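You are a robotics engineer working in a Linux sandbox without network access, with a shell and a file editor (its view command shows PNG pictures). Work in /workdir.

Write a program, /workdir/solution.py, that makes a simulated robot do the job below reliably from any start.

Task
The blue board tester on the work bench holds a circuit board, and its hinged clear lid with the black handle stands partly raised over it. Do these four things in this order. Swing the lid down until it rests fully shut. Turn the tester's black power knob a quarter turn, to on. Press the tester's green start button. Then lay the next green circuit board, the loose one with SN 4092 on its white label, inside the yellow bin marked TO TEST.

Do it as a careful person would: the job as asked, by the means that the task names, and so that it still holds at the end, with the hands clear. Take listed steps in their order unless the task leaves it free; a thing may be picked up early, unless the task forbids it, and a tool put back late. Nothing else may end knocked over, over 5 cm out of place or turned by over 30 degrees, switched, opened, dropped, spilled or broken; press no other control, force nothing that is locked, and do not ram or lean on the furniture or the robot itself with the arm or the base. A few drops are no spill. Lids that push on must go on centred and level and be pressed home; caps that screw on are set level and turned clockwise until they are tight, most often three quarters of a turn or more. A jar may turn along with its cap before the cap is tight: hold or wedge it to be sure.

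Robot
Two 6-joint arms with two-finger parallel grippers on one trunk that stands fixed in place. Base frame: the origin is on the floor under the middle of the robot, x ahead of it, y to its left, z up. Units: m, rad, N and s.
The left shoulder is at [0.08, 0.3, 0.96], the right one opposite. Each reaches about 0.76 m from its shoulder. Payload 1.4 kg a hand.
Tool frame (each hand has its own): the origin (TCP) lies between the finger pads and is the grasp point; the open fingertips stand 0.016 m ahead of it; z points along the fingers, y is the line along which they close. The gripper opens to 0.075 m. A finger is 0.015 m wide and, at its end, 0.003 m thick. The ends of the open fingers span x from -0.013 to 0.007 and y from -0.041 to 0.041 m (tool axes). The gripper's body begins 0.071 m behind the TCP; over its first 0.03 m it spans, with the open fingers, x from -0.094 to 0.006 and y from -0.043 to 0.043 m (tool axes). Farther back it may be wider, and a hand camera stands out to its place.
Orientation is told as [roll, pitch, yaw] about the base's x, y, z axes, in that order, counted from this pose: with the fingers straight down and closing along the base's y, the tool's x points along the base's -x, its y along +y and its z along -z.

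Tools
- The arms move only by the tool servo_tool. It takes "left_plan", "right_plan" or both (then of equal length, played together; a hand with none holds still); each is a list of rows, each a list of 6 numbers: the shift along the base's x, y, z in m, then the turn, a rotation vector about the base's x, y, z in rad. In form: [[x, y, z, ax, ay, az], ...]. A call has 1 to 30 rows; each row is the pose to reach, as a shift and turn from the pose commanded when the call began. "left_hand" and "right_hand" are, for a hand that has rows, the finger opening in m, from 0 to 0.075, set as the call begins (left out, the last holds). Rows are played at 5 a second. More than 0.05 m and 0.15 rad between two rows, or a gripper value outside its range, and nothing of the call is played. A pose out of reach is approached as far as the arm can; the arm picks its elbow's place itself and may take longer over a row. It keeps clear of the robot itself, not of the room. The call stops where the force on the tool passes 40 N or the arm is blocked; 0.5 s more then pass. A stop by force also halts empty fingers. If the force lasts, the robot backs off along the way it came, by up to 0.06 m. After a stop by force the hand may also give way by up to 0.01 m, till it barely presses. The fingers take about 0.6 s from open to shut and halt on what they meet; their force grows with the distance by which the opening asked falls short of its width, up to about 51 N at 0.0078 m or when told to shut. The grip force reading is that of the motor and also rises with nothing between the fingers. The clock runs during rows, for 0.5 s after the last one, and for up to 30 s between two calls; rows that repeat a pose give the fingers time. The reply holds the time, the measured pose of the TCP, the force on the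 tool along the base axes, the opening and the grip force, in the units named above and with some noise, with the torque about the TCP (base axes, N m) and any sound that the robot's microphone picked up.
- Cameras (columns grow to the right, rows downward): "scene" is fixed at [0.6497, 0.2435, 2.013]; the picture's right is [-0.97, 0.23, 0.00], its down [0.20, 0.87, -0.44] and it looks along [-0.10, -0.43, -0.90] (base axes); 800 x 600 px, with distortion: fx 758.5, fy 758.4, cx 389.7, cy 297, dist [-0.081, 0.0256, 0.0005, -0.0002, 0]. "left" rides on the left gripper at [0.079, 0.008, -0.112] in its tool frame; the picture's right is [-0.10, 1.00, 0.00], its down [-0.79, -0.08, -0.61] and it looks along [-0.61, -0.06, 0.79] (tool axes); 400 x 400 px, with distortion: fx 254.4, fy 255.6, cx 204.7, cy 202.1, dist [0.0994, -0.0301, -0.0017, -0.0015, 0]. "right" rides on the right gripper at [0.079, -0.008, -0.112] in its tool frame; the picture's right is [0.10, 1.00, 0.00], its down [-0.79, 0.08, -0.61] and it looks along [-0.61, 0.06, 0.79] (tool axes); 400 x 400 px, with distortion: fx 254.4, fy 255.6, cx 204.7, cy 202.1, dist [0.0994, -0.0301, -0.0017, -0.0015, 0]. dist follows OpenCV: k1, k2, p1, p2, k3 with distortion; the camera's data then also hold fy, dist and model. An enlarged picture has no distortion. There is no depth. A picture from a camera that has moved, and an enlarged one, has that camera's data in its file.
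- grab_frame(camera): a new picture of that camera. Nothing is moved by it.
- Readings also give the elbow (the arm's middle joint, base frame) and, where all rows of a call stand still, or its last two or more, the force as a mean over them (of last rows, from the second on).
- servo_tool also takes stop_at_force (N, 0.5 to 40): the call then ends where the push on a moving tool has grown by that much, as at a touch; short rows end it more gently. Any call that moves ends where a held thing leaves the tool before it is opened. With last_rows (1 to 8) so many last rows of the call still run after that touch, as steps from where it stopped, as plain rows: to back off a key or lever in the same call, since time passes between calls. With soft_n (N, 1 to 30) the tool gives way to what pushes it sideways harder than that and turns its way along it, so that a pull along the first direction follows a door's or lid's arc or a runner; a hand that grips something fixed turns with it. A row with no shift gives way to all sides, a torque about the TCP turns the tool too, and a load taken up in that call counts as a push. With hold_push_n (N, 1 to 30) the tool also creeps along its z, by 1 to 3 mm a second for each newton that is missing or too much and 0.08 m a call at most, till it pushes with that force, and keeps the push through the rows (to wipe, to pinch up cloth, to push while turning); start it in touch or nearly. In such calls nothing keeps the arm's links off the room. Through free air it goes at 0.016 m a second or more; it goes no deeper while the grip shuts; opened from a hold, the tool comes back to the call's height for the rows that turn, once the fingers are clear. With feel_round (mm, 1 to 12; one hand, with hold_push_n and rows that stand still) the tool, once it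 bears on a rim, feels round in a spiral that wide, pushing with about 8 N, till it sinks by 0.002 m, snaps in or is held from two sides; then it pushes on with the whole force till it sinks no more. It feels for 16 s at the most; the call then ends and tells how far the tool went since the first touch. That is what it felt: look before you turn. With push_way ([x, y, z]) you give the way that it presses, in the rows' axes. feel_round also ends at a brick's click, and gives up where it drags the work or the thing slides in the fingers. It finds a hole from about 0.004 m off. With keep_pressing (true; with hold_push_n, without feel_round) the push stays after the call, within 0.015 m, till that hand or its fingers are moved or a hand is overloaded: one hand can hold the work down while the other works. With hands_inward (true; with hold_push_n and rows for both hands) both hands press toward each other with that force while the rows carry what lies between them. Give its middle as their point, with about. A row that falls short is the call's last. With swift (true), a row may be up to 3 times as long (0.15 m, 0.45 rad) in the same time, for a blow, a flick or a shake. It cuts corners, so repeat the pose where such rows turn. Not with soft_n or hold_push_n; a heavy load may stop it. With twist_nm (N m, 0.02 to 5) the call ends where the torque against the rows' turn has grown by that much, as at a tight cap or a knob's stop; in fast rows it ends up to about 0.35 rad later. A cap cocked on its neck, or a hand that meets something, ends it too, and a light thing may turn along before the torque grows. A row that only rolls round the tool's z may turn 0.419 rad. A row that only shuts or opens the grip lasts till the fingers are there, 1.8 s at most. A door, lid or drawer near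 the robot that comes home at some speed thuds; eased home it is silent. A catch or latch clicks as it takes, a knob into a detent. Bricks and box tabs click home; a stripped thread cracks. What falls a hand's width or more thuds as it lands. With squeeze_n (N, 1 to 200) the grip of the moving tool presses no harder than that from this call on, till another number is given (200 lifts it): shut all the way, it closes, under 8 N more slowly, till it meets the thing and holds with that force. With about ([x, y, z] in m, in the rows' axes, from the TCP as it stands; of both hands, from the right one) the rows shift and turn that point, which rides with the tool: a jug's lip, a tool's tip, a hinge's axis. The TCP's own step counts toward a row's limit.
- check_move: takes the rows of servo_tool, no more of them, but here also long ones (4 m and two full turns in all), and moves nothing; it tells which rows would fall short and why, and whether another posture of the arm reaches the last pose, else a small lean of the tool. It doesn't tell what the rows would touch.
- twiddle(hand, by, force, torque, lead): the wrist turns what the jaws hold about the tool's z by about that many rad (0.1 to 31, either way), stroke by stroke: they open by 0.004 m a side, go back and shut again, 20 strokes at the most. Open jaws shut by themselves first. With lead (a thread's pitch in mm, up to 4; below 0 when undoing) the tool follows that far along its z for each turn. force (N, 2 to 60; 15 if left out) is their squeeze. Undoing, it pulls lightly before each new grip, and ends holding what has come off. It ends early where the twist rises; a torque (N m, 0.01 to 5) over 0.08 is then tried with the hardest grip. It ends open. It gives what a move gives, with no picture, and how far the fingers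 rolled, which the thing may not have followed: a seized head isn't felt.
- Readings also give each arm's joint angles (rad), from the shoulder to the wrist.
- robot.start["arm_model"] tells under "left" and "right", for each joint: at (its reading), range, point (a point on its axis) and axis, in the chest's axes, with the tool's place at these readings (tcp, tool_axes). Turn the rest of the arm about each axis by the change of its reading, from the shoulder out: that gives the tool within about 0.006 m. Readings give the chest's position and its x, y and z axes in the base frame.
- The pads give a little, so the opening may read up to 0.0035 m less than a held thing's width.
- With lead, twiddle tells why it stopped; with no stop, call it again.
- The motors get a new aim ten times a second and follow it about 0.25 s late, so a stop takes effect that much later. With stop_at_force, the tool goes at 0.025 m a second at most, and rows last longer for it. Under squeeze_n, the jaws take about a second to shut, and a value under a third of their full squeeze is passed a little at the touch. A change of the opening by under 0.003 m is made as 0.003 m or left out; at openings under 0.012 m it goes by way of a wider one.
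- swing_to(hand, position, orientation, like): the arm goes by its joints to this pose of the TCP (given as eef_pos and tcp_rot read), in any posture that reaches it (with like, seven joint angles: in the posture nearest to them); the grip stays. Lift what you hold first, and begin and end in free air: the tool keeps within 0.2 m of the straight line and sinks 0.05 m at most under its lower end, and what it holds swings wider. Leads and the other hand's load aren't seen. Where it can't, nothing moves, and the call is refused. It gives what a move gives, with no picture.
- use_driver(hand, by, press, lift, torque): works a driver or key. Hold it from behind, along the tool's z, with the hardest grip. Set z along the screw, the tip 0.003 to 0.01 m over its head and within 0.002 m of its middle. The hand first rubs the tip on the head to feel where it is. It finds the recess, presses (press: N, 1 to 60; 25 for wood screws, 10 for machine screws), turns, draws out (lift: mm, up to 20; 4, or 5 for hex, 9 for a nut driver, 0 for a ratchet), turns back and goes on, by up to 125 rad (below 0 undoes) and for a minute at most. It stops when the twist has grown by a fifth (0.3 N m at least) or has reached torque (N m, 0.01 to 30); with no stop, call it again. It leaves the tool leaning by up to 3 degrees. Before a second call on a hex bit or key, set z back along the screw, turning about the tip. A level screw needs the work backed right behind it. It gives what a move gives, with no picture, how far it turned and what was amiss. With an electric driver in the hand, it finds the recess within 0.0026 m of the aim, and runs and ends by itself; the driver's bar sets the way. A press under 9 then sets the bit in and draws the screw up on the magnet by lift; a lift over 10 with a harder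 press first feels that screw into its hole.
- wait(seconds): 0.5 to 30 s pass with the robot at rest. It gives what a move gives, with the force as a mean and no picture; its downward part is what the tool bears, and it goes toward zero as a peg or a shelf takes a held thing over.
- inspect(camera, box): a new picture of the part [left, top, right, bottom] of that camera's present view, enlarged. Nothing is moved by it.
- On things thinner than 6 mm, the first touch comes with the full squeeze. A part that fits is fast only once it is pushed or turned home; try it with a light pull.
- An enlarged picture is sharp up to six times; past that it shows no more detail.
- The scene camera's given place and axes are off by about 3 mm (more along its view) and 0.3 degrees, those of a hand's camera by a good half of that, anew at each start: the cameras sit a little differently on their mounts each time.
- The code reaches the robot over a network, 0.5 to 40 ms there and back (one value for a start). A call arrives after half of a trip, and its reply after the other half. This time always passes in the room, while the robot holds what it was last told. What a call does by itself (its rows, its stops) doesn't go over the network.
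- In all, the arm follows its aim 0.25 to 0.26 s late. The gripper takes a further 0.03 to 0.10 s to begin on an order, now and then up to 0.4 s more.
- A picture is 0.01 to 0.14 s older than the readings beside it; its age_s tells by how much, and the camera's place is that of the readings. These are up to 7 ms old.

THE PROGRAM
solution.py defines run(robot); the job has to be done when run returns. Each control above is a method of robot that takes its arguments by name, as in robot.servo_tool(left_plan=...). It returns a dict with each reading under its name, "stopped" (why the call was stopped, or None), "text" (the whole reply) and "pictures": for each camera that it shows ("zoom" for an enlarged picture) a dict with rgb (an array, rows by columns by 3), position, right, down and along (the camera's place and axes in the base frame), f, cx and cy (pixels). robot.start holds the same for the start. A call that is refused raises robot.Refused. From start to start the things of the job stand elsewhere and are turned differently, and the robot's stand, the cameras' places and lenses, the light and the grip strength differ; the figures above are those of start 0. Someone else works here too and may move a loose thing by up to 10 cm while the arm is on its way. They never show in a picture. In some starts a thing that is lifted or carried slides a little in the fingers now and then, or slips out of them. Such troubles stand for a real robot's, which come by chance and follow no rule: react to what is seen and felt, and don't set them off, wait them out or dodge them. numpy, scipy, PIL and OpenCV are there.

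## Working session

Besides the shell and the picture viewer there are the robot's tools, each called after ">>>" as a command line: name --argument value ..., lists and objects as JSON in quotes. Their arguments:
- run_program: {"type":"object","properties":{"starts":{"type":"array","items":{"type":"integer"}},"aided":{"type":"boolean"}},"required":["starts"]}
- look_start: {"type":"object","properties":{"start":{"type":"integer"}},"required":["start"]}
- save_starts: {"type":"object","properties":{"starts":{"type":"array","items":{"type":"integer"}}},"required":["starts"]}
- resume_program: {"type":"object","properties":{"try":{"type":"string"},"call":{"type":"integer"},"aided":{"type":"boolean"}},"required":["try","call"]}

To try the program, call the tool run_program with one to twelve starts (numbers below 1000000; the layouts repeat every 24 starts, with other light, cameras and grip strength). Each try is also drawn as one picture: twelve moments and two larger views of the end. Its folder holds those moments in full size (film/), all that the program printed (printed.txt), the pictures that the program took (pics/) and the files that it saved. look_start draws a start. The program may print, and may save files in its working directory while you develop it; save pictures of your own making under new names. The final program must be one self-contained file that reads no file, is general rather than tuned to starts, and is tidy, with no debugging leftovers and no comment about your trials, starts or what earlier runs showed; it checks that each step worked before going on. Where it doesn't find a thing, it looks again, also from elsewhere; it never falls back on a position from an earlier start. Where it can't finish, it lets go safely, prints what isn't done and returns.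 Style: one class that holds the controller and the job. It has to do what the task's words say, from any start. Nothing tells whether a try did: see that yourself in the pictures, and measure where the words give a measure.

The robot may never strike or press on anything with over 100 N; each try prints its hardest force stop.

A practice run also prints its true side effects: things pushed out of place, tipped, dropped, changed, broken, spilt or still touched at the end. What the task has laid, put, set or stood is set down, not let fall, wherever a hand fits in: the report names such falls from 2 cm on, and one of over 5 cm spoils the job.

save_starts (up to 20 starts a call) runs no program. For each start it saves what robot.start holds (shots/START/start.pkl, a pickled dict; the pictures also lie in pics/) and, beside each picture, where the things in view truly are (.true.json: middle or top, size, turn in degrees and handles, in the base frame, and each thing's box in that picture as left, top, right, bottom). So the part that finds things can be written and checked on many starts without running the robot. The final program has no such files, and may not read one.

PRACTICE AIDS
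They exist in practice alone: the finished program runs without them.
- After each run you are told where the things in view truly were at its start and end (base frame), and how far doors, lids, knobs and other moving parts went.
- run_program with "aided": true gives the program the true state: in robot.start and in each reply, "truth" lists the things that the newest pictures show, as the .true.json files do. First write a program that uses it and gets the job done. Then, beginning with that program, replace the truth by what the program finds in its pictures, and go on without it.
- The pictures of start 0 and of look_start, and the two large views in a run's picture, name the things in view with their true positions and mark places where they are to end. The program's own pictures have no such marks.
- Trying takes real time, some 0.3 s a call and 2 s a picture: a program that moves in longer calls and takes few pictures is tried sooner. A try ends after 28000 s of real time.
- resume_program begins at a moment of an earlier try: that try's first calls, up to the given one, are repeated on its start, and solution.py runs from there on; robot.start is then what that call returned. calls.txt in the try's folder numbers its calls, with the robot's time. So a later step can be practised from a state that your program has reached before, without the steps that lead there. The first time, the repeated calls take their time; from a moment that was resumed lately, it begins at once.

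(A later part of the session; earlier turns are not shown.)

>>> resume_program --try "044_start607033" --call 85

```text
start 607033: the program ran to its end; ended at 284 s after 101 calls; force stops 0; side effects: none; picture: runs/046_start607033/film.png
truly, at the start (base frame, m): tester lid middle [0.812, 0.15, 1.056], turned to 35.0 degrees (shut 0.0, open 100.0); tester power switch middle [0.647, 0.06, 0.966], turned to 0.0 degrees (shut 0.0, open 90.0); green start button middle [0.645, 0.24, 0.961], slid to -0.0 (shut 0.0, open 0.004); circuit board middle [0.473, 0.091, 0.887], turned 18.0 degrees; test bin top [0.446, -0.207, 0.884], turned -22.0 degrees; to test bin middle [0.446, -0.207, 0.91], turned -22.0 degrees; circuit board middle [0.668, -0.422, 0.918], turned -180.0 degrees; circuit board middle [0.668, -0.31, 0.918], turned 180.0 degrees; circuit board middle [0.668, -0.198, 0.918], turned 179.0 degrees
truly, at the end (base frame, m): tester lid middle [0.793, 0.15, 0.998], turned to 0.0 degrees (shut 0.0, open 100.0); tester power switch middle [0.647, 0.06, 0.966], turned to 89.5 degrees (shut 0.0, open 90.0); green start button middle [0.645, 0.24, 0.961], slid to -0.0 (shut 0.0, open 0.004); circuit board middle [0.468, -0.205, 0.891], turned 67.0 degrees; test bin top [0.447, -0.207, 0.884], turned -22.0 degrees; white near button middle [0.394, -0.73, 0.904], slid to -0.0 (shut 0.0, open 0.004); black far button middle [0.394, -0.78, 0.904], slid to -0.0 (shut 0.0, open 0.004); to test bin middle [0.447, -0.207, 0.91], turned -22.0 degrees; drive switch middle [0.495, -0.735, 0.909], turned to 0.0 degrees (shut 0.0, open 90.0); clamp switch middle [0.495, -0.81, 0.909], turned to 0.0 degrees (shut 0.0, open 90.0)
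truly, parts that move: tester lid turns from 0 (shut) to 100 (open) degrees: 35 at the start, 0 to 35 on the way, 0 at the end; tester power switch turns from 0 (shut) to 90 (open) degrees: 0 at the start, 0 to 89.5 on the way, 89.5 at the end; green start button slides from 0 (shut) to 4 (open) mm: -0 at the start, -0 to -0 on the way, -0 at the end; white near button slides from 0 (shut) to 4 (open) mm: -0 at the start, -0 to -0 on the way, -0 at the end; black far button slides from 0 (shut) to 4 (open) mm: -0 at the start, -0 to -0 on the way, -0 at the end; drive switch turns from 0 (shut) to 90 (open) degrees: 0 at the start, 0 to 0 on the way, 0 at the end; clamp switch turns from 0 (shut) to 90 (open) degrees: 0 at the start, 0 to 0 on the way, 0 at the end; yellow read button slides from 0 (shut) to 4 (open) mm: -0 at the start, -0 to -0 on the way, -0 at the end
0.02 ['0: bearings True moved False', '90: bearings False moved True', '180: bearings True moved False', '270: bearings True moved True']
0.035 ['0: bearings False moved True', '90: bearings False moved True', '180: bearings True moved True', '270: bearings True moved True']
0.06 ['0: bearings True moved False', '90: bearings False moved True', '180: bearings False moved True', '270: bearings False moved True']
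[False] True
```

```bash
cd /workdir; md5sum dev/main.py dev/main_043.py solution.py; diff dev/main_043.py dev/main.py; wc -l dev/main.py; ls runs | tail -8
```

```text
cf181b3acfa4bc322b3addf776faa9b7  dev/main.py
dc6bacf45d2e67b9c3aa4e1ca38e5c6e  dev/main_043.py
ab35e45b3fe0756595f81d21a35c08ca  solution.py
1051,1052c1051,1055
<             pose = self.rest_pose(hand)
<             self.transit(hand, self.raised(pose, CARRY_HEIGHT))
---
>             self.transit(hand, self.raised(self.rest_pose(hand), CARRY_HEIGHT))
>             if not self.still_holds(hand):
>                 return
>             error = self.error[hand]
>             self.take_bearings(hand, "bin", 0.025)
1053a1057
>                 self.error[hand] = error
1058,1060d1061
<             if not self.still_holds(hand):
<                 return
<             self.take_bearings(hand, "bin", 0.025)
1139 dev/main.py
044_start663129
044_start677147
044_start698198
044_start733267
044_start740276
044_start761303
045_start607033
046_start607033
```

```bash
cd /workdir; sed -n 1,420p dev/main.py
```

```text
"""Shut the tester's lid, switch it on, start it, and lay the loose board in the yellow bin.

Things are found by fitting edge models to the pictures: first in the scene camera, then in the
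camera of the working hand, which also tells how far that hand truly lies from its readings.
Poses are 4 x 4 matrices. Lengths are in m, and angles in degrees except for the joints.
"""
from contextlib import suppress
from itertools import product

import cv2
import numpy as np
from scipy.ndimage import (distance_transform_edt, grey_closing, label, map_coordinates,
                           maximum_filter)
from scipy.optimize import least_squares
from scipy.spatial.transform import Rotation

HANDS = ("left", "right")
JOINTS = [0, 1, 3, 4, 5, 6]                       # the entries of the readings that are real joints
SLACK = np.array([5, 13, 14, 10, 8, 6]) * 1e-3    # how far each joint trails its command, in rad
STIFFNESS = np.array([80, 80, 80, 10, 10, 10])    # of the joints, in N m per rad
FINGERS_DOWN = np.diag([-1.0, 1.0, -1.0])
TIP_CORNERS = np.array([[0.007, 0, 0.016], [-0.005, 0, 0.016]])    # tool frame
CAMERA = np.array([0.086, 0, -0.122])                              # middle of its housing
CAMERA_RADIUS = 0.024

# The bench, as a grid of places in the base frame. The tester stands in a row with other things.
CELL = 0.004
GRID = np.moveaxis(np.mgrid[0.25:1.0:CELL, -0.9:0.9:CELL, :1], 0, -1)[:, :, 0]
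BENCH_GUESS = 0.88                                # where the search begins; the height is measured
ROW_HEIGHT = 0.07

# The tester, from the middle of its top plate, with x toward the hinge.
TESTER_HEIGHT = 0.075
HINGE = np.array([0.135, 0, 0.041])
HANDLE = np.array([-0.179, 0, 0.039])             # middle of the bar, from the hinge
HANDLE_RADIUS = 0.0065
LID_RANGE = 50                                    # from shut to where the handle gets out of reach
LID_SWEEP = 36                                    # the hand begins no lower, to be over the handle
KNOB = np.array([-0.113, -0.09, 0])
KNOB_TOP = 0.026
FIN_WIDTH = 0.011
BUTTON = np.array([-0.115, 0.09, 0.011])

# The board and the bin, from the middle of their undersides.
BOARD_OUTLINE = np.array([[-29, -46], [29, -46], [29, 14], [10, 14], [10, 46], [-29, 46]]) * 1e-3
BOARD_CORNERS = np.c_[BOARD_OUTLINE, np.zeros(len(BOARD_OUTLINE))]
CONNECTOR = np.array([-0.0095, 0.035, 0])
CONNECTOR_SIZE = np.array([0.035, 0.018, 0.0132])
CHIP = np.array([0.003, -0.012, 0.0035])
BIN_SIZE = np.array([0.16, 0.115, 0.06])
BIN_WALL = 0.003
BIN_FLOOR = 0.004
OPENING = 0.022                                   # how much wider than the connector the hand opens
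CARRY_HEIGHT = 0.08

PALE, BRIGHT, GREEN, YELLOW = range(4)            # the channels that a picture is split into
UNFIT = 10.0                                      # the cost from which a pose is not used


class TesterJob:
    """The controller of both arms, and the job."""

    def __init__(self, robot):
        self.robot = robot
        self.now = robot.start
        self.scene = robot.start["pictures"]["scene"]
        self.random = np.random.default_rng(0)
        self.chains = {hand: self.chain(robot.start["arm_model"][hand]) for hand in HANDS}
        self.models = self.edge_models()
        self.command = {hand: self.reading(hand) for hand in HANDS}
        self.joints = {hand: self.measured_joints(hand) for hand in HANDS}
        self.lag = {hand: np.zeros(6) for hand in HANDS}
        self.slack = {hand: np.array([-SLACK, SLACK]) for hand in HANDS}
        self.error = {hand: np.eye(4) for hand in HANDS}
        self.load = dict.fromkeys(HANDS)
        self.width = 0.0
        self.taken_at = None
        self.parked = dict.fromkeys(HANDS)
        self.clicked = False
        self.bench = BENCH_GUESS
        self.things = {}
        self.row_map = np.ones(GRID.shape[:2])
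        self.lid_angle = self.knob_angle = 0.0
        self.knob_grip = 0.0115
        self.display = self.idle_display = None
        self.latched = self.pressed = False

    # ---------------------------------------------------------------- geometry

    @staticmethod
    def frame(position=(0, 0, 0), rotation=np.eye(3)):
        position, rotation = np.asarray(position, float), np.asarray(rotation, float)
        pose = np.zeros(np.broadcast_shapes(position.shape[:-1], rotation.shape[:-2]) + (4, 4))
        pose[..., :3, :3], pose[..., :3, 3], pose[..., 3, 3] = rotation, position, 1
        return pose

    @staticmethod
    def turn(axes, *angles):
        """Rotation matrices for turns about the named, moving axes; the angles broadcast."""
        angles = np.stack(np.broadcast_arrays(*angles), -1)
        turns = Rotation.from_euler(axes, angles.reshape(-1, len(axes)), degrees=True)
        return turns.as_matrix().reshape(angles.shape[:-1] + (3, 3))

    @staticmethod
    def carry(poses, points):
        """Points given in the frames of the poses, told in the outer frame."""
        return points @ np.swapaxes(poses[..., :3, :3], -1, -2) + poses[..., None, :3, 3]

    @staticmethod
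    def options(*values):
        """Every combination of the values, as one array for each of them."""
        return np.array(list(product(*values)), float).T

    @staticmethod
    def yaw(pose):
        return np.degrees(np.arctan2(pose[1, 0] - pose[0, 1], pose[0, 0] + pose[1, 1]))

    def raised(self, poses, height):
        return self.frame(np.multiply.outer(height, [0, 0, 1])) @ poses

    def tool_at(self, place, point, rotation):
        """The pose with this rotation that brings a point of the tool to a place."""
        return self.frame(place - rotation @ point, rotation)

    def pinch(self, place, rotation, width):
        """The pose that centres the pads over a place and has the lowest tip at its height."""
        pose = self.tool_at(place, [-0.001, 0, 0.01], rotation)
        tips = self.carry(pose, TIP_CORNERS)[..., 2].min(-1) - width / 2 * abs(rotation[..., 2, 1])
        return self.raised(pose, place[2] - tips)

    def lid_pose(self, angle):
        return self.things["tester"] @ self.frame(HINGE, self.turn("Y", angle))

    # -------------------------------------------------------------- kinematics

    def chain(self, model):
        """An arm's joints as twists in the base frame, with its tool's pose and its limits."""
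        chest = self.frame(self.now["chest position"], np.transpose(self.now["chest axes"]))
        points = self.carry(chest, np.array(model["point"])[JOINTS])
        axes = np.array(model["axis"])[JOINTS] @ chest[:3, :3].T
        axes /= np.linalg.norm(axes, axis=1, keepdims=True)
        twists = np.zeros((6, 4, 4))
        twists[:, :3, :3] = np.cross(np.eye(3), axes[:, None])
        twists[:, :3, 3] = np.cross(points, axes)
        tool = Rotation.from_matrix(np.transpose(model["tool_axes"])).as_matrix()
        low, high = np.array(model["range"])[JOINTS].T + [[0.05], [-0.05]]
        low[2] = 0.35                             # keeps the elbow short of straight
        return dict(points=points, axes=axes, twists=twists, low=low, high=high,
                    tool=chest @ self.frame(model["tcp"], tool), at=np.array(model["at"])[JOINTS])

    def forward(self, hand, joints):
        """The tool's poses at rows of joint angles, and their Jacobians."""
        chain = self.chains[hand]
        poses, axes, points = np.tile(np.eye(4), (len(joints), 1, 1)), [], []
        for index, twist in enumerate(chain["twists"]):
            axes.append(poses[:, :3, :3] @ chain["axes"][index])
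            points.append(poses[:, :3, :3] @ chain["points"][index] + poses[:, :3, 3])
            angle = (joints[:, index] - chain["at"][index])[:, None, None]
            poses = poses + poses @ (np.sin(angle) * twist + (1 - np.cos(angle)) * (twist @ twist))
        poses, axes, points = poses @ chain["tool"], np.stack(axes, 1), np.stack(points, 1)
        return poses, np.concatenate([np.cross(axes, poses[:, None, :3, 3] - points), axes], 2)

    def inverse(self, hand, poses):
        """Joint angles for true poses, and how far they miss. Position goes before rotation."""
        chain, error = self.chains[hand], self.error[hand]
        poses = np.reshape(poses, (-1, 4, 4))
        places = poses[:, :3, 3] - error[:3, 3]
        rotations = error[:3, :3].T @ poses[:, :3, :3]
        weights = np.repeat([1, 0.06], 3)
        joints = np.tile([0, 0.4, 1.4, 0.6, 1.57, 0], (len(poses), 1))
        miss, todo, trial = np.zeros(len(poses)), np.arange(len(poses)), joints.copy()
        for _ in range(30):
            reached, slopes = self.forward(hand, trial)
            twist = Rotation.from_matrix(rotations[todo] @ np.swapaxes(reached[:, :3, :3], 1, 2))
            rest = np.c_[places[todo] - reached[:, :3, 3], twist.as_rotvec()] * weights
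            joints[todo], miss[todo] = trial, np.linalg.norm(rest, axis=1)
            slopes = slopes * weights
            damping = np.multiply.outer(1e-5 + 0.1 * miss[todo], np.eye(6))
            normal, pull = slopes @ np.swapaxes(slopes, 1, 2) + damping, slopes @ rest[..., None]
            wish = trial + np.linalg.solve(normal, pull)[..., 0]
            allowed = np.clip(wish, chain["low"], chain["high"])
            held = 100 * (allowed != wish)[..., None]          # pins a joint at its limit
            step = np.linalg.solve(normal + held * np.eye(6),
                                   pull + held * (allowed - trial)[..., None])[..., 0]
            size = abs(step).max(1)
            step /= np.maximum(1, size / 0.5)[:, None]
            trial = np.clip(trial + step, chain["low"], chain["high"])
            todo, trial = todo[size > 1e-4], trial[size > 1e-4]
            if not len(todo):
                break
        return joints, miss

    def reading(self, hand):
        rotation = Rotation.from_euler("xyz", self.now[hand + "_tcp_rot"]).as_matrix()
        return self.frame(self.now[hand + "_eef_pos"], rotation @ FINGERS_DOWN)

    def measured_joints(self, hand):
        return np.array(self.now[hand + "_joint angles"])[JOINTS]

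    def corrected(self, hand, poses):
        """Where the tool truly is when the motors read these poses."""
        error = self.error[hand]
        return self.frame(poses[..., :3, 3] + error[:3, 3], error[:3, :3] @ poses[..., :3, :3])

    def tool(self, hand):
        return self.corrected(hand, self.reading(hand))

    def goal(self, hand):
        """The true pose that the hand was last sent to."""
        return self.corrected(hand, self.forward(hand, self.joints[hand][None])[0][0])

    def behind(self, hand):
        """How far each joint is short of its goal."""
        (goal,), (slopes,) = self.forward(hand, self.joints[hand][None])
        reading = self.reading(hand)
        twist = Rotation.from_matrix(goal[:3, :3] @ reading[:3, :3].T).as_rotvec()
        return np.linalg.solve(slopes @ slopes.T + 1e-5 * np.eye(6),
                               slopes @ np.r_[(goal - reading)[:3, 3], twist])

    def gap(self, hand):
        return self.now[hand + "_finger_gap"]

    def bearing(self, hand, place):
        way = place - self.chains[hand]["points"][0]
        return np.degrees(np.arctan2(way[1], way[0]))

    # ---------------------------------------------------------------- planning

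    @staticmethod
    def finger_points(gap):
        """Points on the edges of one finger."""
        z = np.linspace(-0.055, 0.016, 11)
        far = np.interp(z, [-0.05, -0.04, -0.02, 0, 0.016], [-0.095, -0.06, -0.038, -0.02, -0.005])
        thick = np.interp(z, [-0.055, -0.02, 0, 0.016], [0.031, 0.013, 0.007, 0.003])
        return np.vstack([np.c_[x, gap / 2 + y, z]
                          for x in (0 * z + 0.007, far) for y in (0 * z, thick)])

    def clearance(self, poses, gap=None, load=None):
        """The room around the hand at each pose; with a gap or a load, around these too."""
        stalk = CAMERA - np.outer([0.06, 0.045, 0.03, 0], [1, 0, 0])
        body = self.options(np.linspace(-0.094, 0.006, 4), np.linspace(-0.046, 0.046, 7), [-0.065])
        points = np.vstack([stalk, body.T, body.T[[0, 3, 6, -7, -4, -1]] - [0, 0, 0.025]])
        solid = len(points)
        if gap is not None:
            finger = self.finger_points(gap)
            points = np.vstack([points, finger, finger * [1, -1, 1]])
        points = self.carry(poses, points)
        if load is not None:
            rim = np.vstack([self.edges(BOARD_OUTLINE, 0, 0, 0, 0, 0.02)[:, :3], BOARD_CORNERS])
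            points = np.concatenate([points, self.carry(poses @ load, rim)], -2)
        rooms = np.full(points.shape[:-1], np.inf)
        rooms[..., :solid] = points[..., :solid, 2] - self.bench
        row = np.stack([self.room_to_row(points), points[..., 2] - self.bench - ROW_HEIGHT], -1)
        boxes = [abs(self.carry(np.linalg.inv(pose), points)) - half
                 for pose, half in self.obstacles()]
        for beyond in [row] + boxes:
            outside = np.sqrt((np.maximum(beyond, 0) ** 2).sum(-1))
            rooms = np.minimum(rooms, outside + np.minimum(beyond.max(-1), 0))
        rooms[..., :4] -= [0.008, 0.008, 0.008, CAMERA_RADIUS]
        return rooms.min(-1)

    def room_to_row(self, points):
        """How far points lie beside the things in the tester's row; below zero over them."""
        cells = np.moveaxis((points - GRID[0, 0])[..., :2] / CELL, -1, 0)
        return map_coordinates(self.row_map, cells, order=1, mode="nearest")

    def obstacles(self):
        """Boxes, as pose and half size: the tester's parts and the bin's walls."""
        boxes = []
        if "tester" in self.things:
            tester = self.things["tester"]
            boxes += [(tester @ self.frame([0, 0, -0.05]), [0.16, 0.14, 0.05]),
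                      (tester @ self.frame(KNOB), [0.018, 0.018, KNOB_TOP]),
                      (tester @ self.frame(BUTTON), [0.013, 0.013, 0.002]),
                      (self.lid_pose(self.lid_angle) @ self.frame([-0.095, 0, 0.015]),
                       [0.095, 0.105, 0.03])]
        if "bin" in self.things:
            for axis, side in product((0, 1), (-1, 1)):
                middle, half = BIN_SIZE * [0, 0, 0.5], BIN_SIZE / 2
                middle[axis], half[axis] = side * (half[axis] - BIN_WALL / 2), BIN_WALL / 2
                boxes.append((self.things["bin"] @ self.frame(middle), half))
        return boxes

    def cost(self, hand, poses, gap=None, load=None):
        """How awkward each pose is: near the joints' limits, out of reach, or short of room."""
        chain, shape = self.chains[hand], poses.shape[:-2]
        joints, miss = self.inverse(hand, poses)
        margin = np.minimum(joints - chain["low"], chain["high"] - joints)
        cost = 2 * (np.maximum(0, 1 - margin / [0.3, 0.3, 0.6, 0.3, 0.3, 0.3]) ** 2).sum(1)
        cost = (cost + 1500 * miss).reshape(shape)
        near = cost < UNFIT
        if near.any():
            load = None if load is None else np.broadcast_to(load, poses.shape)[near]
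            room = self.clearance(poses[near], gap, load)
            cost[near] += 5 * np.maximum(0, 1 - room / 0.025) ** 2 + UNFIT * (room < 0.004)
        return cost

    def choose(self, paths_for, what, hands=HANDS):
        """The hand and the path that cost least; paths_for gives a hand's paths and penalties."""
        offers = []
        for hand in hands:
            paths, penalty = paths_for(hand)
            cost = self.cost(hand, paths).max(1) + penalty
            offers.append((cost.min(), hand, paths[cost.argmin()]))
        cost, hand, path = min(offers, key=lambda offer: offer[0])
        if cost > 2 * UNFIT:
            raise RuntimeError(f"the {what} is out of reach")
        return hand, path

    # ------------------------------------------------------------------ motion

    def play(self, hand, commands, **settings):
        """Send motor poses to the servo. False if the arm was stopped on the way."""
        origin = self.command[hand]
        turns = Rotation.from_matrix(commands[:, :3, :3] @ origin[:3, :3].T).as_rotvec()
        rows = np.c_[commands[:, :3, 3] - origin[:3, 3], turns]
        self.now = self.robot.servo_tool(**{hand + "_plan": rows.tolist()}, **settings)
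        self.clicked |= "click" in str(self.now.get("heard"))
        self.command[hand] = commands[-1]
        if self.gap(hand) < self.width / 2:
            self.load[hand] = None
        if self.now["stopped"]:
            self.command[hand] = self.reading(hand)
            self.joints[hand], self.lag[hand] = self.measured_joints(hand), np.zeros(6)
        return not self.now["stopped"]

    def follow(self, hand, path, pace=1.0):
        """Play a path of joint angles, easing in and out and leading each joint by its slack."""
        self.parked[hand] = None
        before, knots = self.joints[hand] - self.behind(hand), [self.joints[hand] + self.lag[hand]]
        for after in np.atleast_2d(path):
            self.lag[hand] = np.clip(self.lag[hand] + 4 * (after - before), *self.slack[hand])
            knots.append(after + self.lag[hand])
            before = after
        self.joints[hand], knots = before, np.array(knots)
        motion = (np.diff(knots, axis=0)[:, None] @ self.forward(hand, knots[1:])[1])[:, 0]
        rows = np.maximum(np.linalg.norm(motion[:, :3], axis=1) / 0.035,
                          np.linalg.norm(motion[:, 3:], axis=1) / 0.11)
        stretch = abs(np.diff(1 / np.maximum(knots[:, 2], 0.3)))   # a long arm strays if hurried
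        rows = np.r_[0, np.cumsum(np.maximum(rows / pace, 10 * stretch) + 1e-6)]
        ends = np.linspace(0, rows[-1], int(rows[-1] / 19) + 2)
        for first, last in zip(ends, ends[1:]):
            phases = np.linspace(0, np.pi / 2, int(1.35 * (last - first)) + 5)
            times = first + (last - first) * np.sin(np.r_[phases[1:], phases[-1]]) ** 2
            joints = np.stack([np.interp(times, rows, joint) for joint in knots.T], 1)
            if not self.play(hand, self.forward(hand, joints)[0]):
                return False
        return True

    def line(self, hand, pose, pace=1.0):
        """Move the tool straight to a pose."""
        start, share = self.goal(hand), np.linspace(0, 1, 9)[1:, None]
        twist = Rotation.from_matrix(pose[:3, :3] @ start[:3, :3].T).as_rotvec()
        poses = self.frame(start[:3, 3] + share * (pose - start)[:3, 3],
                           Rotation.from_rotvec(share * twist).as_matrix() @ start[:3, :3])
        return self.follow(hand, self.inverse(hand, poses)[0], pace)

    def transit(self, hand, pose):
        """Go to a pose by the joints, in as high an arch as the things on the way need."""
        share = np.linspace(0, 1, 40)[:, None]
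        straight = self.joints[hand] + share * (self.inverse(hand, pose)[0] - self.joints[hand])
        arch = np.sqrt(share * (1 - share)) * [0, -2, 0, 0, 0, 0]
        paths = [straight + height * arch for height in (0, 0.1, 0.2, 0.35, 0.5)]
        rooms = []
        for path in paths:
            poses = self.corrected(hand, self.forward(hand, path)[0])
            room = self.clearance(poses, self.gap(hand), self.load[hand])
            rooms.append(min(room.min(), 0.04, min(room[0], room[-1]) - 0.005))
        if not self.follow(hand, paths[np.argmax(rooms)]):
            raise RuntimeError(self.now["stopped"])

    def restate_aim(self, hand):
        """Name the commanded pose outright: rows are relative, and the servo may cut one short."""
        aim = self.command[hand]
        angles = Rotation.from_matrix(aim[:3, :3] @ FINGERS_DOWN).as_euler("xyz")
        with suppress(self.robot.Refused):
            self.now = self.robot.swing_to(
                hand=hand, position=aim[:3, 3].tolist(), orientation=angles.tolist(),
                like=np.insert(self.joints[hand], 2, 0).tolist())

    def settle(self, hand, tolerance=0.003):
        """In free air, learn the joints' slack from where they stopped and close in on the goal."""
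        for tries_left in (2, 1, 0):
            slack = self.slack[hand] + (self.slack[hand] == self.lag[hand]) * self.behind(hand)
            self.slack[hand] = np.clip(slack, np.outer([-2.5, 0], SLACK), np.outer([0, 2.5], SLACK))
            miss = np.linalg.norm((self.goal(hand) - self.tool(hand))[:3, 3])
            if miss < tolerance or not tries_left:
                break
            self.follow(hand, self.joints[hand])

    def bear_down(self, hand, pose, force):
        """Press down at a pose with about this force, by winding up the soft joints."""
        joints = self.inverse(hand, pose)[0]
        lever = self.forward(hand, joints)[1][0, :, 2]
        return self.follow(hand, joints - force * lever / STIFFNESS, pace=0.7)

    def grip(self, hand, gap, squeeze=200):
        self.play(hand, np.array([self.command[hand]] * 6),
                  **{hand + "_hand": gap, "squeeze_n": squeeze})

    def lift(self, hand, height):
        self.line(hand, self.raised(self.goal(hand), height))

    def park(self, hand, outward=50):
        """Draw a hand back beside its shoulder, out of the scene camera's way."""
        if self.parked[hand] == outward:
            return
        shoulder = self.chains[hand]["points"][0]
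        heading = self.turn("Z", outward * np.sign(shoulder[1]))
        pose = self.frame(shoulder + heading @ [0.24, 0, 0.1], heading @ self.turn("Y", -15)
                          @ FINGERS_DOWN)
        self.transit(hand, pose)
        self.restate_aim(hand)
        self.parked[hand] = outward

    def make_way(self, hand):
        self.park(HANDS[1 - HANDS.index(hand)])

    # ------------------------------------------------------------------ vision
```

```bash
cd /workdir; sed -n 420,800p dev/main.py
```

```text
    @staticmethod
    def edges(corners, top, low, channel, polarity, step, closed=True):
        """Samples along the outline of a prism whose corners run counter-clockwise.

        A row holds x, y, the heights at which the outline is seen on the far and on the near
        side (nan: hidden there), its direction, the channel, and the sign of the inside in it
        (0: either sign, as for bare metal).
        """
        corners, rows = np.array(corners, float), []
        for start, end in zip(corners, np.roll(corners, -1, 0) if closed else corners[1:]):
            length = np.linalg.norm(end - start)
            count = max(1, round(length / step))
            rows += [[*(start + (index + 0.5) / count * (end - start)), top, low,
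                      *((end - start) / length), channel, polarity] for index in range(count)]
        return np.array(rows)

    def edge_models(self):
        def box(x0, x1, y0, y1):
            return [(x1, y1), (x0, y1), (x0, y0), (x1, y0)]

        edges, hidden = self.edges, np.nan
        around = np.linspace(0, 2 * np.pi, 16, endpoint=False)
        button = BUTTON[:2] + 0.011 * np.c_[np.cos(around), np.sin(around)]
        neck = [(0.01, 0.024), (0.01, 0.046), (-0.029, 0.046), (-0.029, 0.024)]
        body = [neck[3], *BOARD_OUTLINE[:4], neck[0]]
        half_x, half_y, height = BIN_SIZE * [0.5, 0.5, 1]
        handle = edges(box(-0.183, -0.175, -0.055, 0.055), 0.0445, 0.0335, BRIGHT, -1, 0.0026)
        return dict(
            tester=np.vstack([
                edges(box(-0.135, -0.105, -0.0425, 0.0425), 0.0003, 0.0003, PALE, 1, 0.006),
                edges(box(-0.154, 0.1, -0.134, 0.134), -0.001, -0.0035, PALE, -1, 0.012, False),
                edges(box(-0.02, 0.07, -0.07, 0.07), 0.0047, 0.0037, PALE, 1, 0.012, False),
                edges(button, BUTTON[2], 0.006, GREEN, 1, 0.005)]),
            lid=np.vstack([
                edges(box(-0.19, -0.02, 0.095, 0.105), 0.005, -0.005, BRIGHT, 0, 0.01),
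                edges(box(-0.19, -0.02, -0.105, -0.095), 0.005, -0.005, BRIGHT, 0, 0.01),
                handle]),
            handle=handle,
            pointer=edges(box(0.007, 0.0175, -0.0011, 0.0011), KNOB_TOP, KNOB_TOP, BRIGHT, 1, 5e-4),
            board=np.vstack([
                edges(body, 0.0016, 0.0008, GREEN, 1, 0.005, False),
                edges(neck, hidden, 0.0008, BRIGHT, -1, 0.005, False),
                edges(box(-0.027, 0.008, 0.026, 0.044), 0.0132, hidden, BRIGHT, -1, 0.005),
                edges(box(-0.0052, 0.0206, -0.0403, -0.0315), 0.0017, 0.0017, PALE, 1, 0.005),
                edges(box(-0.0025, 0.0079, -0.017, -0.0065), 0.0035, 0.003, BRIGHT, -1, 0.005)]),
            bin=edges(box(-half_x, half_x, -half_y, half_y), height, 0.001, YELLOW, 1, 0.01))

    def view(self, picture, hand=None):
        """A picture's camera, its colour-balanced channels and the mask of what the hand hides."""
        rgb = cv2.GaussianBlur(picture["rgb"].astype(np.float32), (0, 0), 0.6) + 12
        shares = (rgb / rgb.mean(2, keepdims=True))[::4, ::4].reshape(-1, 3)
        greyness = np.ptp(shares, axis=1)
        rgb /= np.median(shares[greyness <= max(0.25, greyness.min())], axis=0)
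        (red, green, blue), total = np.moveaxis(rgb, 2, 0), rgb.sum(2)
        channels = np.stack([blue / np.median(total) / 0.11, green / np.median(total) / 0.11,
                             (green - np.maximum(red, blue)) / total / 0.04,
                             (np.minimum(red, green) - blue) / total / 0.12])
        axes = np.transpose([picture["right"], picture["down"], picture["along"]])
        view = dict(camera=self.frame(picture["position"], axes), channels=channels, hand=hand,
                    focal=np.array([picture["f"], picture.get("fy", picture["f"])]),
                    centre=np.array([picture["cx"], picture["cy"]]),
                    lens=picture.get("dist", np.zeros(5)), mask=np.zeros(total.shape, np.uint8))
        if hand:
            tool = self.tool(hand)
            view["camera"] = tool @ np.linalg.inv(self.reading(hand)) @ view["camera"]
            finger = self.finger_points(self.gap(hand))
            body = self.options([-0.095, 0.008], [-0.055, 0.055], [-0.06, -0.09]).T
            for part in (finger, finger * [1, -1, 1], body):
                self.hide(view, self.carry(tool, part))
        view["mask"][:3] = view["mask"][-3:] = view["mask"][:, :3] = view["mask"][:, -3:] = 1
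        return view

    def hide(self, view, points):
        """Mask the part of a view that the hull of some points covers, with a margin."""
        hull = cv2.convexHull(self.project(view, points).astype(np.int32))
        cv2.fillConvexPoly(view["mask"], hull, 1)
        cv2.polylines(view["mask"], [hull], True, 1, 14)

    def snap(self, camera):
        picture = self.robot.grab_frame(camera=camera)["pictures"][camera]
        return self.view(picture, camera if camera in HANDS else None)

    def zoom(self, place, radius):
        """The scene camera's view of the surroundings of a place, enlarged."""
        whole = self.view(self.scene)
        middle = self.project(whole, place)
        half = radius * whole["focal"] / np.linalg.norm(place - whole["camera"][:3, 3])
        size = np.array(whole["mask"].shape[::-1])
        middle = np.clip(middle, half, size - half)
        box = np.r_[middle - half, middle + half].round().astype(int).tolist()
        return self.view(self.robot.inspect(camera="scene", box=box)["pictures"]["zoom"])

    @staticmethod
    def project(view, points):
        local = (points - view["camera"][:3, 3]) @ view["camera"][:3, :3]
        x, y = np.moveaxis(local[..., :2] / np.maximum(local[..., 2:], 1e-3), -1, 0)
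        k1, k2, p1, p2, _ = view["lens"]
        square = np.minimum(x * x + y * y, 1.6)
        gain = 1 + square * (k1 + k2 * square)
        bent = np.stack([x * (gain + 2 * p1 * y + 2 * p2 * x) + p2 * square,
                         y * (gain + 2 * p2 * x + 2 * p1 * y) + p1 * square], -1)
        return np.clip(view["centre"] + view["focal"] * bent, -5000, 5000)

    @staticmethod
    def sample(view, channel, pixels):
        """A channel's values at pixels; nan where the picture doesn't show the room."""
        height, width = view["mask"].shape
        column = np.clip(np.nan_to_num(pixels[..., 0]) + 0.5, 0, width - 1).astype(int)
        row = np.clip(np.nan_to_num(pixels[..., 1]) + 0.5, 0, height - 1).astype(int)
        return np.where(view["mask"][row, column], np.nan, view["channels"][channel, row, column])

    def outline(self, view, model, poses):
        """A model's visible points, their pixels, and the step in pixels of 1 m to their inside."""
        camera = self.carry(np.linalg.inv(poses), view["camera"][None, :3, 3])
        sight = camera[..., :2] - model[:, :2]
        near = sight[..., 0] * model[:, 5] > sight[..., 1] * model[:, 4]
        points = np.stack(np.broadcast_arrays(
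            model[:, 0], model[:, 1], np.where(near, model[:, 3], model[:, 2])), -1)
        pixels = self.project(view, self.carry(poses, points))
        ahead = points + 1e-4 * np.c_[model[:, 4:6], np.zeros(len(model))]
        along = self.project(view, self.carry(poses, ahead)) - pixels
        scale = view["focal"][0] / np.linalg.norm(camera - points, axis=-1)
        scale /= np.linalg.norm(along, axis=-1) + 1e-12
        return points, pixels, along[..., ::-1] * [1, -1] * scale[..., None]

    def contrast(self, view, model, poses, span):
        """How well the picture shows a model's edges at each pose, from -1 to 1."""
        _, pixels, inward = self.outline(view, model, poses)
        inner, outer = (self.sample(view, model[:, 6].astype(int), pixels + side * span * inward)
                        for side in (1, -1))
        steps = np.where(model[:, 7], (inner - outer) * model[:, 7], 2 * abs(inner - outer))
        return np.nan_to_num(np.clip(steps, -1, 1)).mean(-1)

    def nudge(self, poses, changes, pivot):
        """Poses turned about a pivot and shifted; a change is a rotation vector and a shift."""
        turns = Rotation.from_rotvec(changes[..., :3]).as_matrix()
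        return self.frame(pivot + changes[..., 3:], turns) @ self.frame(-pivot) @ poses

    def search(self, view, name):
        """The upright pose on the bench that suits a picture best, starting from colour spots."""
        channel, anchor, size = dict(tester=(GREEN, BUTTON, 0.007),
                                     board=(GREEN, np.array([0, -0.012, 0]), 0.016),
                                     bin=(YELLOW, BIN_SIZE * [0, 0, 0.5], 0.035))[name]
        grid = GRID + [0, 0, self.floor(name) + anchor[2]]
        colour = np.nan_to_num(self.sample(view, channel, self.project(view, grid)))
        if name == "board":
            deep = cv2.dilate((cv2.blur(colour, (3, 3)) > 2.5).astype(np.uint8), np.ones((5, 5)))
            colour *= self.on_open_bench(grid) & (deep == 0)
        colour = np.clip(colour, 0, 2)
        spots = (cv2.GaussianBlur(colour, (0, 0), size / CELL)
                 - cv2.GaussianBlur(colour, (0, 0), 2.5 * size / CELL))
        spots *= spots == maximum_filter(spots, 7)
        order = np.argsort(-spots, axis=None)[:16 if name == "tester" else 4]
        seeds = np.repeat(grid.reshape(-1, 3)[order], 6000 // len(order), 0)
        poses = self.tool_at(seeds, anchor, self.turn("Z", self.random.uniform(0, 360, len(seeds))))
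        spread = np.array([0, 0, 0.1, size / 2, size / 2, 0])
        for span, scale in ((0.008, 1), (0.006, 0.8), (0.004, 0.4), (0.003, 0.2)):
            poses = np.resize(poses, (max(len(poses), 1000), 4, 4))
            changes = self.random.normal(size=(len(poses), 6)) * spread * scale
            poses = self.nudge(poses, changes, self.carry(poses, anchor[None])[:, 0])
            poses = poses[np.argsort(-self.contrast(view, self.models[name], poses, span))[:20]]
        return poses[0]

    def survey(self):
        """Map the tester's row: all but the bays in which the scene camera shows bare bench."""
        view, grid = self.snap("scene"), GRID + [0, 0, self.bench]
        x, y, _ = np.moveaxis(self.carry(np.linalg.inv(self.things["tester"]), grid), -1, 0)
        pixels = self.project(view, grid)
        light, tint = (self.sample(view, channel, pixels) for channel in (BRIGHT, YELLOW))
        bare = (light > 0.62 * np.nanmedian(light[(x > -0.4) & (x < -0.16)])) & (abs(tint) < 0.3)
        patches, _ = label((x > -0.155) & (~bare | (abs(y) < 0.14)) | (x > 0))
        large = np.bincount(patches.ravel())[patches] * CELL ** 2 > 0.006      # not a loose board
        row = np.logical_or.accumulate((patches > 0) & large)
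        self.row_map = CELL * (distance_transform_edt(~row) - distance_transform_edt(row))

    def on_open_bench(self, points):
        """Whether points lie on the bench outside the tester and the tray of other boards."""
        x = self.carry(np.linalg.inv(self.things["tester"]), points)[..., 0]
        return (x > -0.44) & (self.room_to_row(points) > 0)

    def refine(self, view, model, guess, pivot, doubt):
        """Fit a model near a guess. Gives the pose and the shares of its edges seen and matched."""
        changes = np.zeros((1, 6))
        for span, scale in ((0.006, 1), (0.005, 0.5), (0.004, 0.3), (0.003, 0.2), (0.002, 0.1)):
            changes = np.resize(changes, (800, 6))
            changes[12:] += self.random.normal(size=(788, 6)) * doubt * scale
            score = self.contrast(view, model, self.nudge(guess, changes, pivot), span)
            changes = changes[np.argsort(0.004 * ((changes / doubt) ** 2).sum(1) - score)[:12]]
        change = changes[0]
        for reach in (6, 4, 3, 2):
            points, normals, found = self.nearest_edges(
                view, model, self.nudge(guess, change, pivot), reach)

            def misfit(change):
                pixels = self.project(view, self.carry(self.nudge(guess, change, pivot), points))
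                off = ((pixels - found) * normals).sum(1)
                return np.r_[np.arctan(off / (reach / 2)) * reach / 2, change / doubt]

            change = least_squares(misfit, change, x_scale=doubt).x
        pose = self.nudge(guess, change, pivot)
        seen = np.isfinite(self.sample(view, 0, self.outline(view, model, pose)[1]))
        points, _, found = self.nearest_edges(view, model, pose, 3)
        off = np.linalg.norm(self.project(view, self.carry(pose, points)) - found, axis=1)
        scale = view["focal"][0] / np.linalg.norm((pose - view["camera"])[:3, 3])
        return pose, seen.mean(), (off < max(1.2, 0.0012 * scale)).sum() / max(seen.sum(), 1)

    def nearest_edges(self, view, model, pose, reach):
        """A model's points that have a clear edge within reach, their normals, and those edges."""
        points, pixels, inward = self.outline(view, model, pose)
        seen = np.isfinite(self.sample(view, 0, pixels))
        model, points, pixels, inward = model[seen], points[seen], pixels[seen], inward[seen]
        normals = inward / (np.linalg.norm(inward, axis=1, keepdims=True) + 1e-9)
        steps = np.arange(-reach - 1.5, reach + 1.6, 0.5)
        strips = (pixels[:, None, None] + steps[:, None, None] * normals[:, None, None]
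                  + np.array([[-1], [0], [1]]) * (normals[:, ::-1] * [1, -1])[:, None, None])
        channel = np.broadcast_to(model[:, 6, None, None], strips.shape[:3])
        values = map_coordinates(view["channels"], [channel, strips[..., 1], strips[..., 0]],
                                 order=1, mode="nearest").mean(2)
        slopes, steps = (values[:, 4:] - values[:, :-4]) * model[:, 7:], steps[2:-2]
        best = np.clip((slopes * np.exp(-0.5 * (steps / reach) ** 2)).argmax(1), 1, len(steps) - 2)
        before, peak, after = (slopes[np.arange(len(best)), best + side] for side in (-1, 0, 1))
        bend = np.minimum(before - 2 * peak + after, -1e-6)
        between = np.clip(0.5 * (before - after) / bend, -1, 1)
        found, clear = pixels + (steps[best] + 0.5 * between)[:, None] * normals, peak > 0.15
        return points[clear], normals[clear], found[clear]

    def floor(self, name):
        return self.bench + (TESTER_HEIGHT if name == "tester" else 0)

    def in_bin(self, points, margin=0.0):
        """Which points lie over the floor of the bin."""
        local = self.carry(np.linalg.inv(self.things["bin"]), points)
        return (abs(local[..., :2]) < BIN_SIZE[:2] / 2 + margin).all(-1)

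    def upright(self, name, pose):
        """The pose levelled and set on what carries the thing."""
        height = self.floor(name)
        if name == "board" and self.in_bin(pose[None, :3, 3])[0]:
            height += BIN_FLOOR
        return self.frame([*pose[:2, 3], height], self.turn("Z", self.yaw(pose)))

    def mask_bin(self, view, place):
        """Mask the bin in a view from above; for a place inside it, only its near walls."""
        corners = self.options((-0.5, 0.5), (-0.5, 0.5), (0, 1)).T * BIN_SIZE
        pixels = self.project(view, self.carry(self.things["bin"], corners)).astype(np.int32)
        walls = cv2.fillConvexPoly(np.zeros_like(view["mask"]), cv2.convexHull(pixels), 1)
        if self.in_bin(place[None])[0]:
            cv2.fillConvexPoly(walls, cv2.convexHull(pixels[corners[:, 2] > 0]), 0)
        view["mask"] |= cv2.dilate(walls, np.ones((15, 15), np.uint8))

    def note(self, name, pose):
        """Take down where a thing stands. False for a board in the tester or in the tray."""
        if name == "board" and not self.on_open_bench(pose[None, :3, 3])[0]:
            return False
        self.things[name] = self.upright(name, pose)
        return True

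    def spot(self, name, guess=None):
        """Look for a thing with the scene camera, anywhere or near a guess. True if found."""
        spread = 0.004 if guess is None else 0.02
        if guess is None:
            guess = self.upright(name, self.search(self.snap("scene"), name))
        view = self.zoom(guess[:3, 3], dict(tester=0.21, board=0.09, bin=0.15)[name])
        if name == "board":
            self.mask_bin(view, guess[:3, 3])
        doubt = np.array([0.003, 0.003, 0.03, spread, spread, 0.01 if name == "tester" else 0.002])
        pose, seen, matched = self.refine(view, self.models[name], guess, guess[:3, 3], doubt)
        if seen < (0.3 if name == "board" else 0.5) or matched < 0.55:
            return False
        if name == "tester":
            self.bench = pose[2, 3] - TESTER_HEIGHT
        return self.note(name, pose)

    def sight(self, hand, name, anywhere=False):
        """The pose at which a hand's camera sees a thing, or None. With anywhere, it searches."""
        view, tcp = self.snap(hand), self.tool(hand)[:3, 3]
        if self.load[hand] is not None:
            self.hide(view, self.carry(self.tool(hand) @ self.load[hand], BOARD_CORNERS))
        guesses = [self.things[name]] if name in self.things else []
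        guesses += [self.upright(name, self.search(view, name))] if anywhere else []
        doubt = np.array([0.04, 0.04, 0.04, 0.007, 0.007, 0.006])
        fits = [self.refine(view, self.models[name], guess, tcp, doubt) for guess in guesses]
        pose, seen, matched = max(fits, key=lambda fit: fit[1] * fit[2] ** 2)
        return pose if seen > 0.2 and matched > (0.5 if name == "board" else 0.65) else None

    def take_bearings(self, hand, name, leeway):
        """Correct a hand's pose by a known thing. False unless that is seen within the leeway."""
        pose, tool = self.sight(hand, name, anywhere=name == "board"), self.tool(hand)
        if pose is None:
            return False
        truly, reading = self.things[name] @ np.linalg.inv(pose) @ tool, self.reading(hand)
        if np.linalg.norm((truly - tool)[:2, 3]) > leeway or abs(truly - tool)[:3, :3].max() > 0.17:
            return False
        self.error[hand] = self.frame((truly - reading)[:3, 3], truly[:3, :3] @ reading[:3, :3].T)
        return True

    def find(self, name):
        """Find a thing with the arms out of the way; failing that, from the hands' cameras."""
        for outward in (50, 85):
            for hand in HANDS:
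                self.park(hand, outward)
            if self.spot(name):
                return
        for hand, heading in product(HANDS, (0, -40, -20, 25)):
            self.make_way(hand)
            shoulder = self.chains[hand]["points"][0]
            way = self.turn("Z", heading * np.sign(shoulder[1]))
            place = shoulder * [1, 1, 0] + way @ [0.46, 0, self.bench + 0.2]
            self.transit(hand, self.frame(place, way @ self.turn("Y", -25) @ FINGERS_DOWN))
            pose = self.sight(hand, name, anywhere=True)
            if pose is not None and self.note(name, pose):
                self.park(hand)
                self.spot(name, self.things[name])
                return
        raise RuntimeError(f"the {name} was not found")

    def best_angle(self, views, name, angles, poses, spans):
        """The angle at which a part suits the views best; the poses' last axis runs over them."""
        score = sum(self.contrast(view, self.models[name], poses, span)
                    for view in views for span in spans)
        return angles[np.argmax(score) % len(angles)]

    def read_panel(self):
        """Measure the knob's angle, and take down where the display shows dark strokes."""
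        tester = self.things["tester"]
        view = self.zoom(self.carry(tester, KNOB[None] * [1, 0.3, 1])[0], 0.11)
        angles, steps = np.arange(-6.0, 97, 2), np.linspace(-0.003, 0.003, 9)
        places = KNOB + self.options(steps, steps, [0]).T[:, None]
        poses = tester @ self.frame(places, self.turn("Z", -angles))
        self.knob_angle = self.best_angle([view], "pointer", angles, poses, (0.0003, 0.0006, 0.001))
        screen = self.options(np.linspace(-0.131, -0.109, 20), np.linspace(-0.039, 0.039, 70), [0])
        light = self.sample(view, BRIGHT, self.project(view, self.carry(tester, screen.T)))
        self.display = light < 0.9 * grey_closing(light.reshape(20, 70), 9).ravel()

    # -------------------------------------------------------------- the tester

    def stand_by(self, hand):
        """Hold a hand in front of the tester, where both cameras see it, and take its bearings."""
        if self.parked[hand] == "tester":
            return
        self.make_way(hand)
        tester = self.things["tester"]
        heading = self.turn("Z", self.bearing(hand, tester[:3, 3]))
        for back, height, lean in ((0.27, 0.11, 60), (0.24, 0.15, 45), (0.31, 0.08, 65)):
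            pose = self.frame(tester[:3, 3] + heading @ [-back, 0, height],
                              heading @ self.turn("Y", -lean) @ FINGERS_DOWN)
            self.transit(hand, pose)
            self.restate_aim(hand)
            if self.take_bearings(hand, "tester", 0.03):
                break
        self.parked[hand] = "tester"

    def lid_paths(self, hand):
        """Arcs on which the straight edges of the shut fingers bear on the handle from above."""
        first, last, side, overlap = self.options((95, 100, 105, 110), (70, 80, 90),
                                                  (-0.035, 0, 0.035), (0.024, 0.018, 0.012))
        top = max(self.lid_angle, LID_SWEEP)
        angles = np.r_[top, np.linspace(top, -5, 12)]
        share = np.clip(angles / top, 0, 1)
        places = self.carry(self.lid_pose(angles), HANDLE + np.outer(side, [0, 1, 0]))
        rotations = self.turn("ZY", self.bearing(hand, places[0, 0]),
                              -last[:, None] - np.outer(first - last, share)) @ FINGERS_DOWN
        paths = self.tool_at(np.swapaxes(places, 0, 1), TIP_CORNERS[0], rotations)
        beyond = 0.024 + np.outer(overlap - 0.024, share)
        paths = paths @ self.frame(np.multiply.outer(beyond, [0, 0, 1]) - [HANDLE_RADIUS, 0, 0])
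        paths[:, 0] = self.raised(paths[:, 0], 0.025)
        return paths, (first + last - 165) / 30 + 20 * abs(side) + 400 * (0.024 - overlap)

    def lid_is_shut(self):
        """Measure the lid's angle. Its last few degrees show only from the front, at its handle."""
        def measure(views, name, limit):
            angles = np.arange(-2, limit, 0.5)
            return self.best_angle(views, name, angles, self.lid_pose(angles), (0.002, 0.004))

        fronts = [self.snap(hand) for hand in HANDS if self.parked[hand] == "tester"]
        angle = measure([self.zoom(self.things["tester"][:3, 3], 0.21)] + fronts, "lid", LID_RANGE)
        if fronts and angle < 12:
            angle = measure(fronts, "handle", 12)
        self.lid_angle = 0.0 if angle < (8 if self.latched else 1.5) else angle
        return self.lid_angle == 0 and bool(fronts)
```

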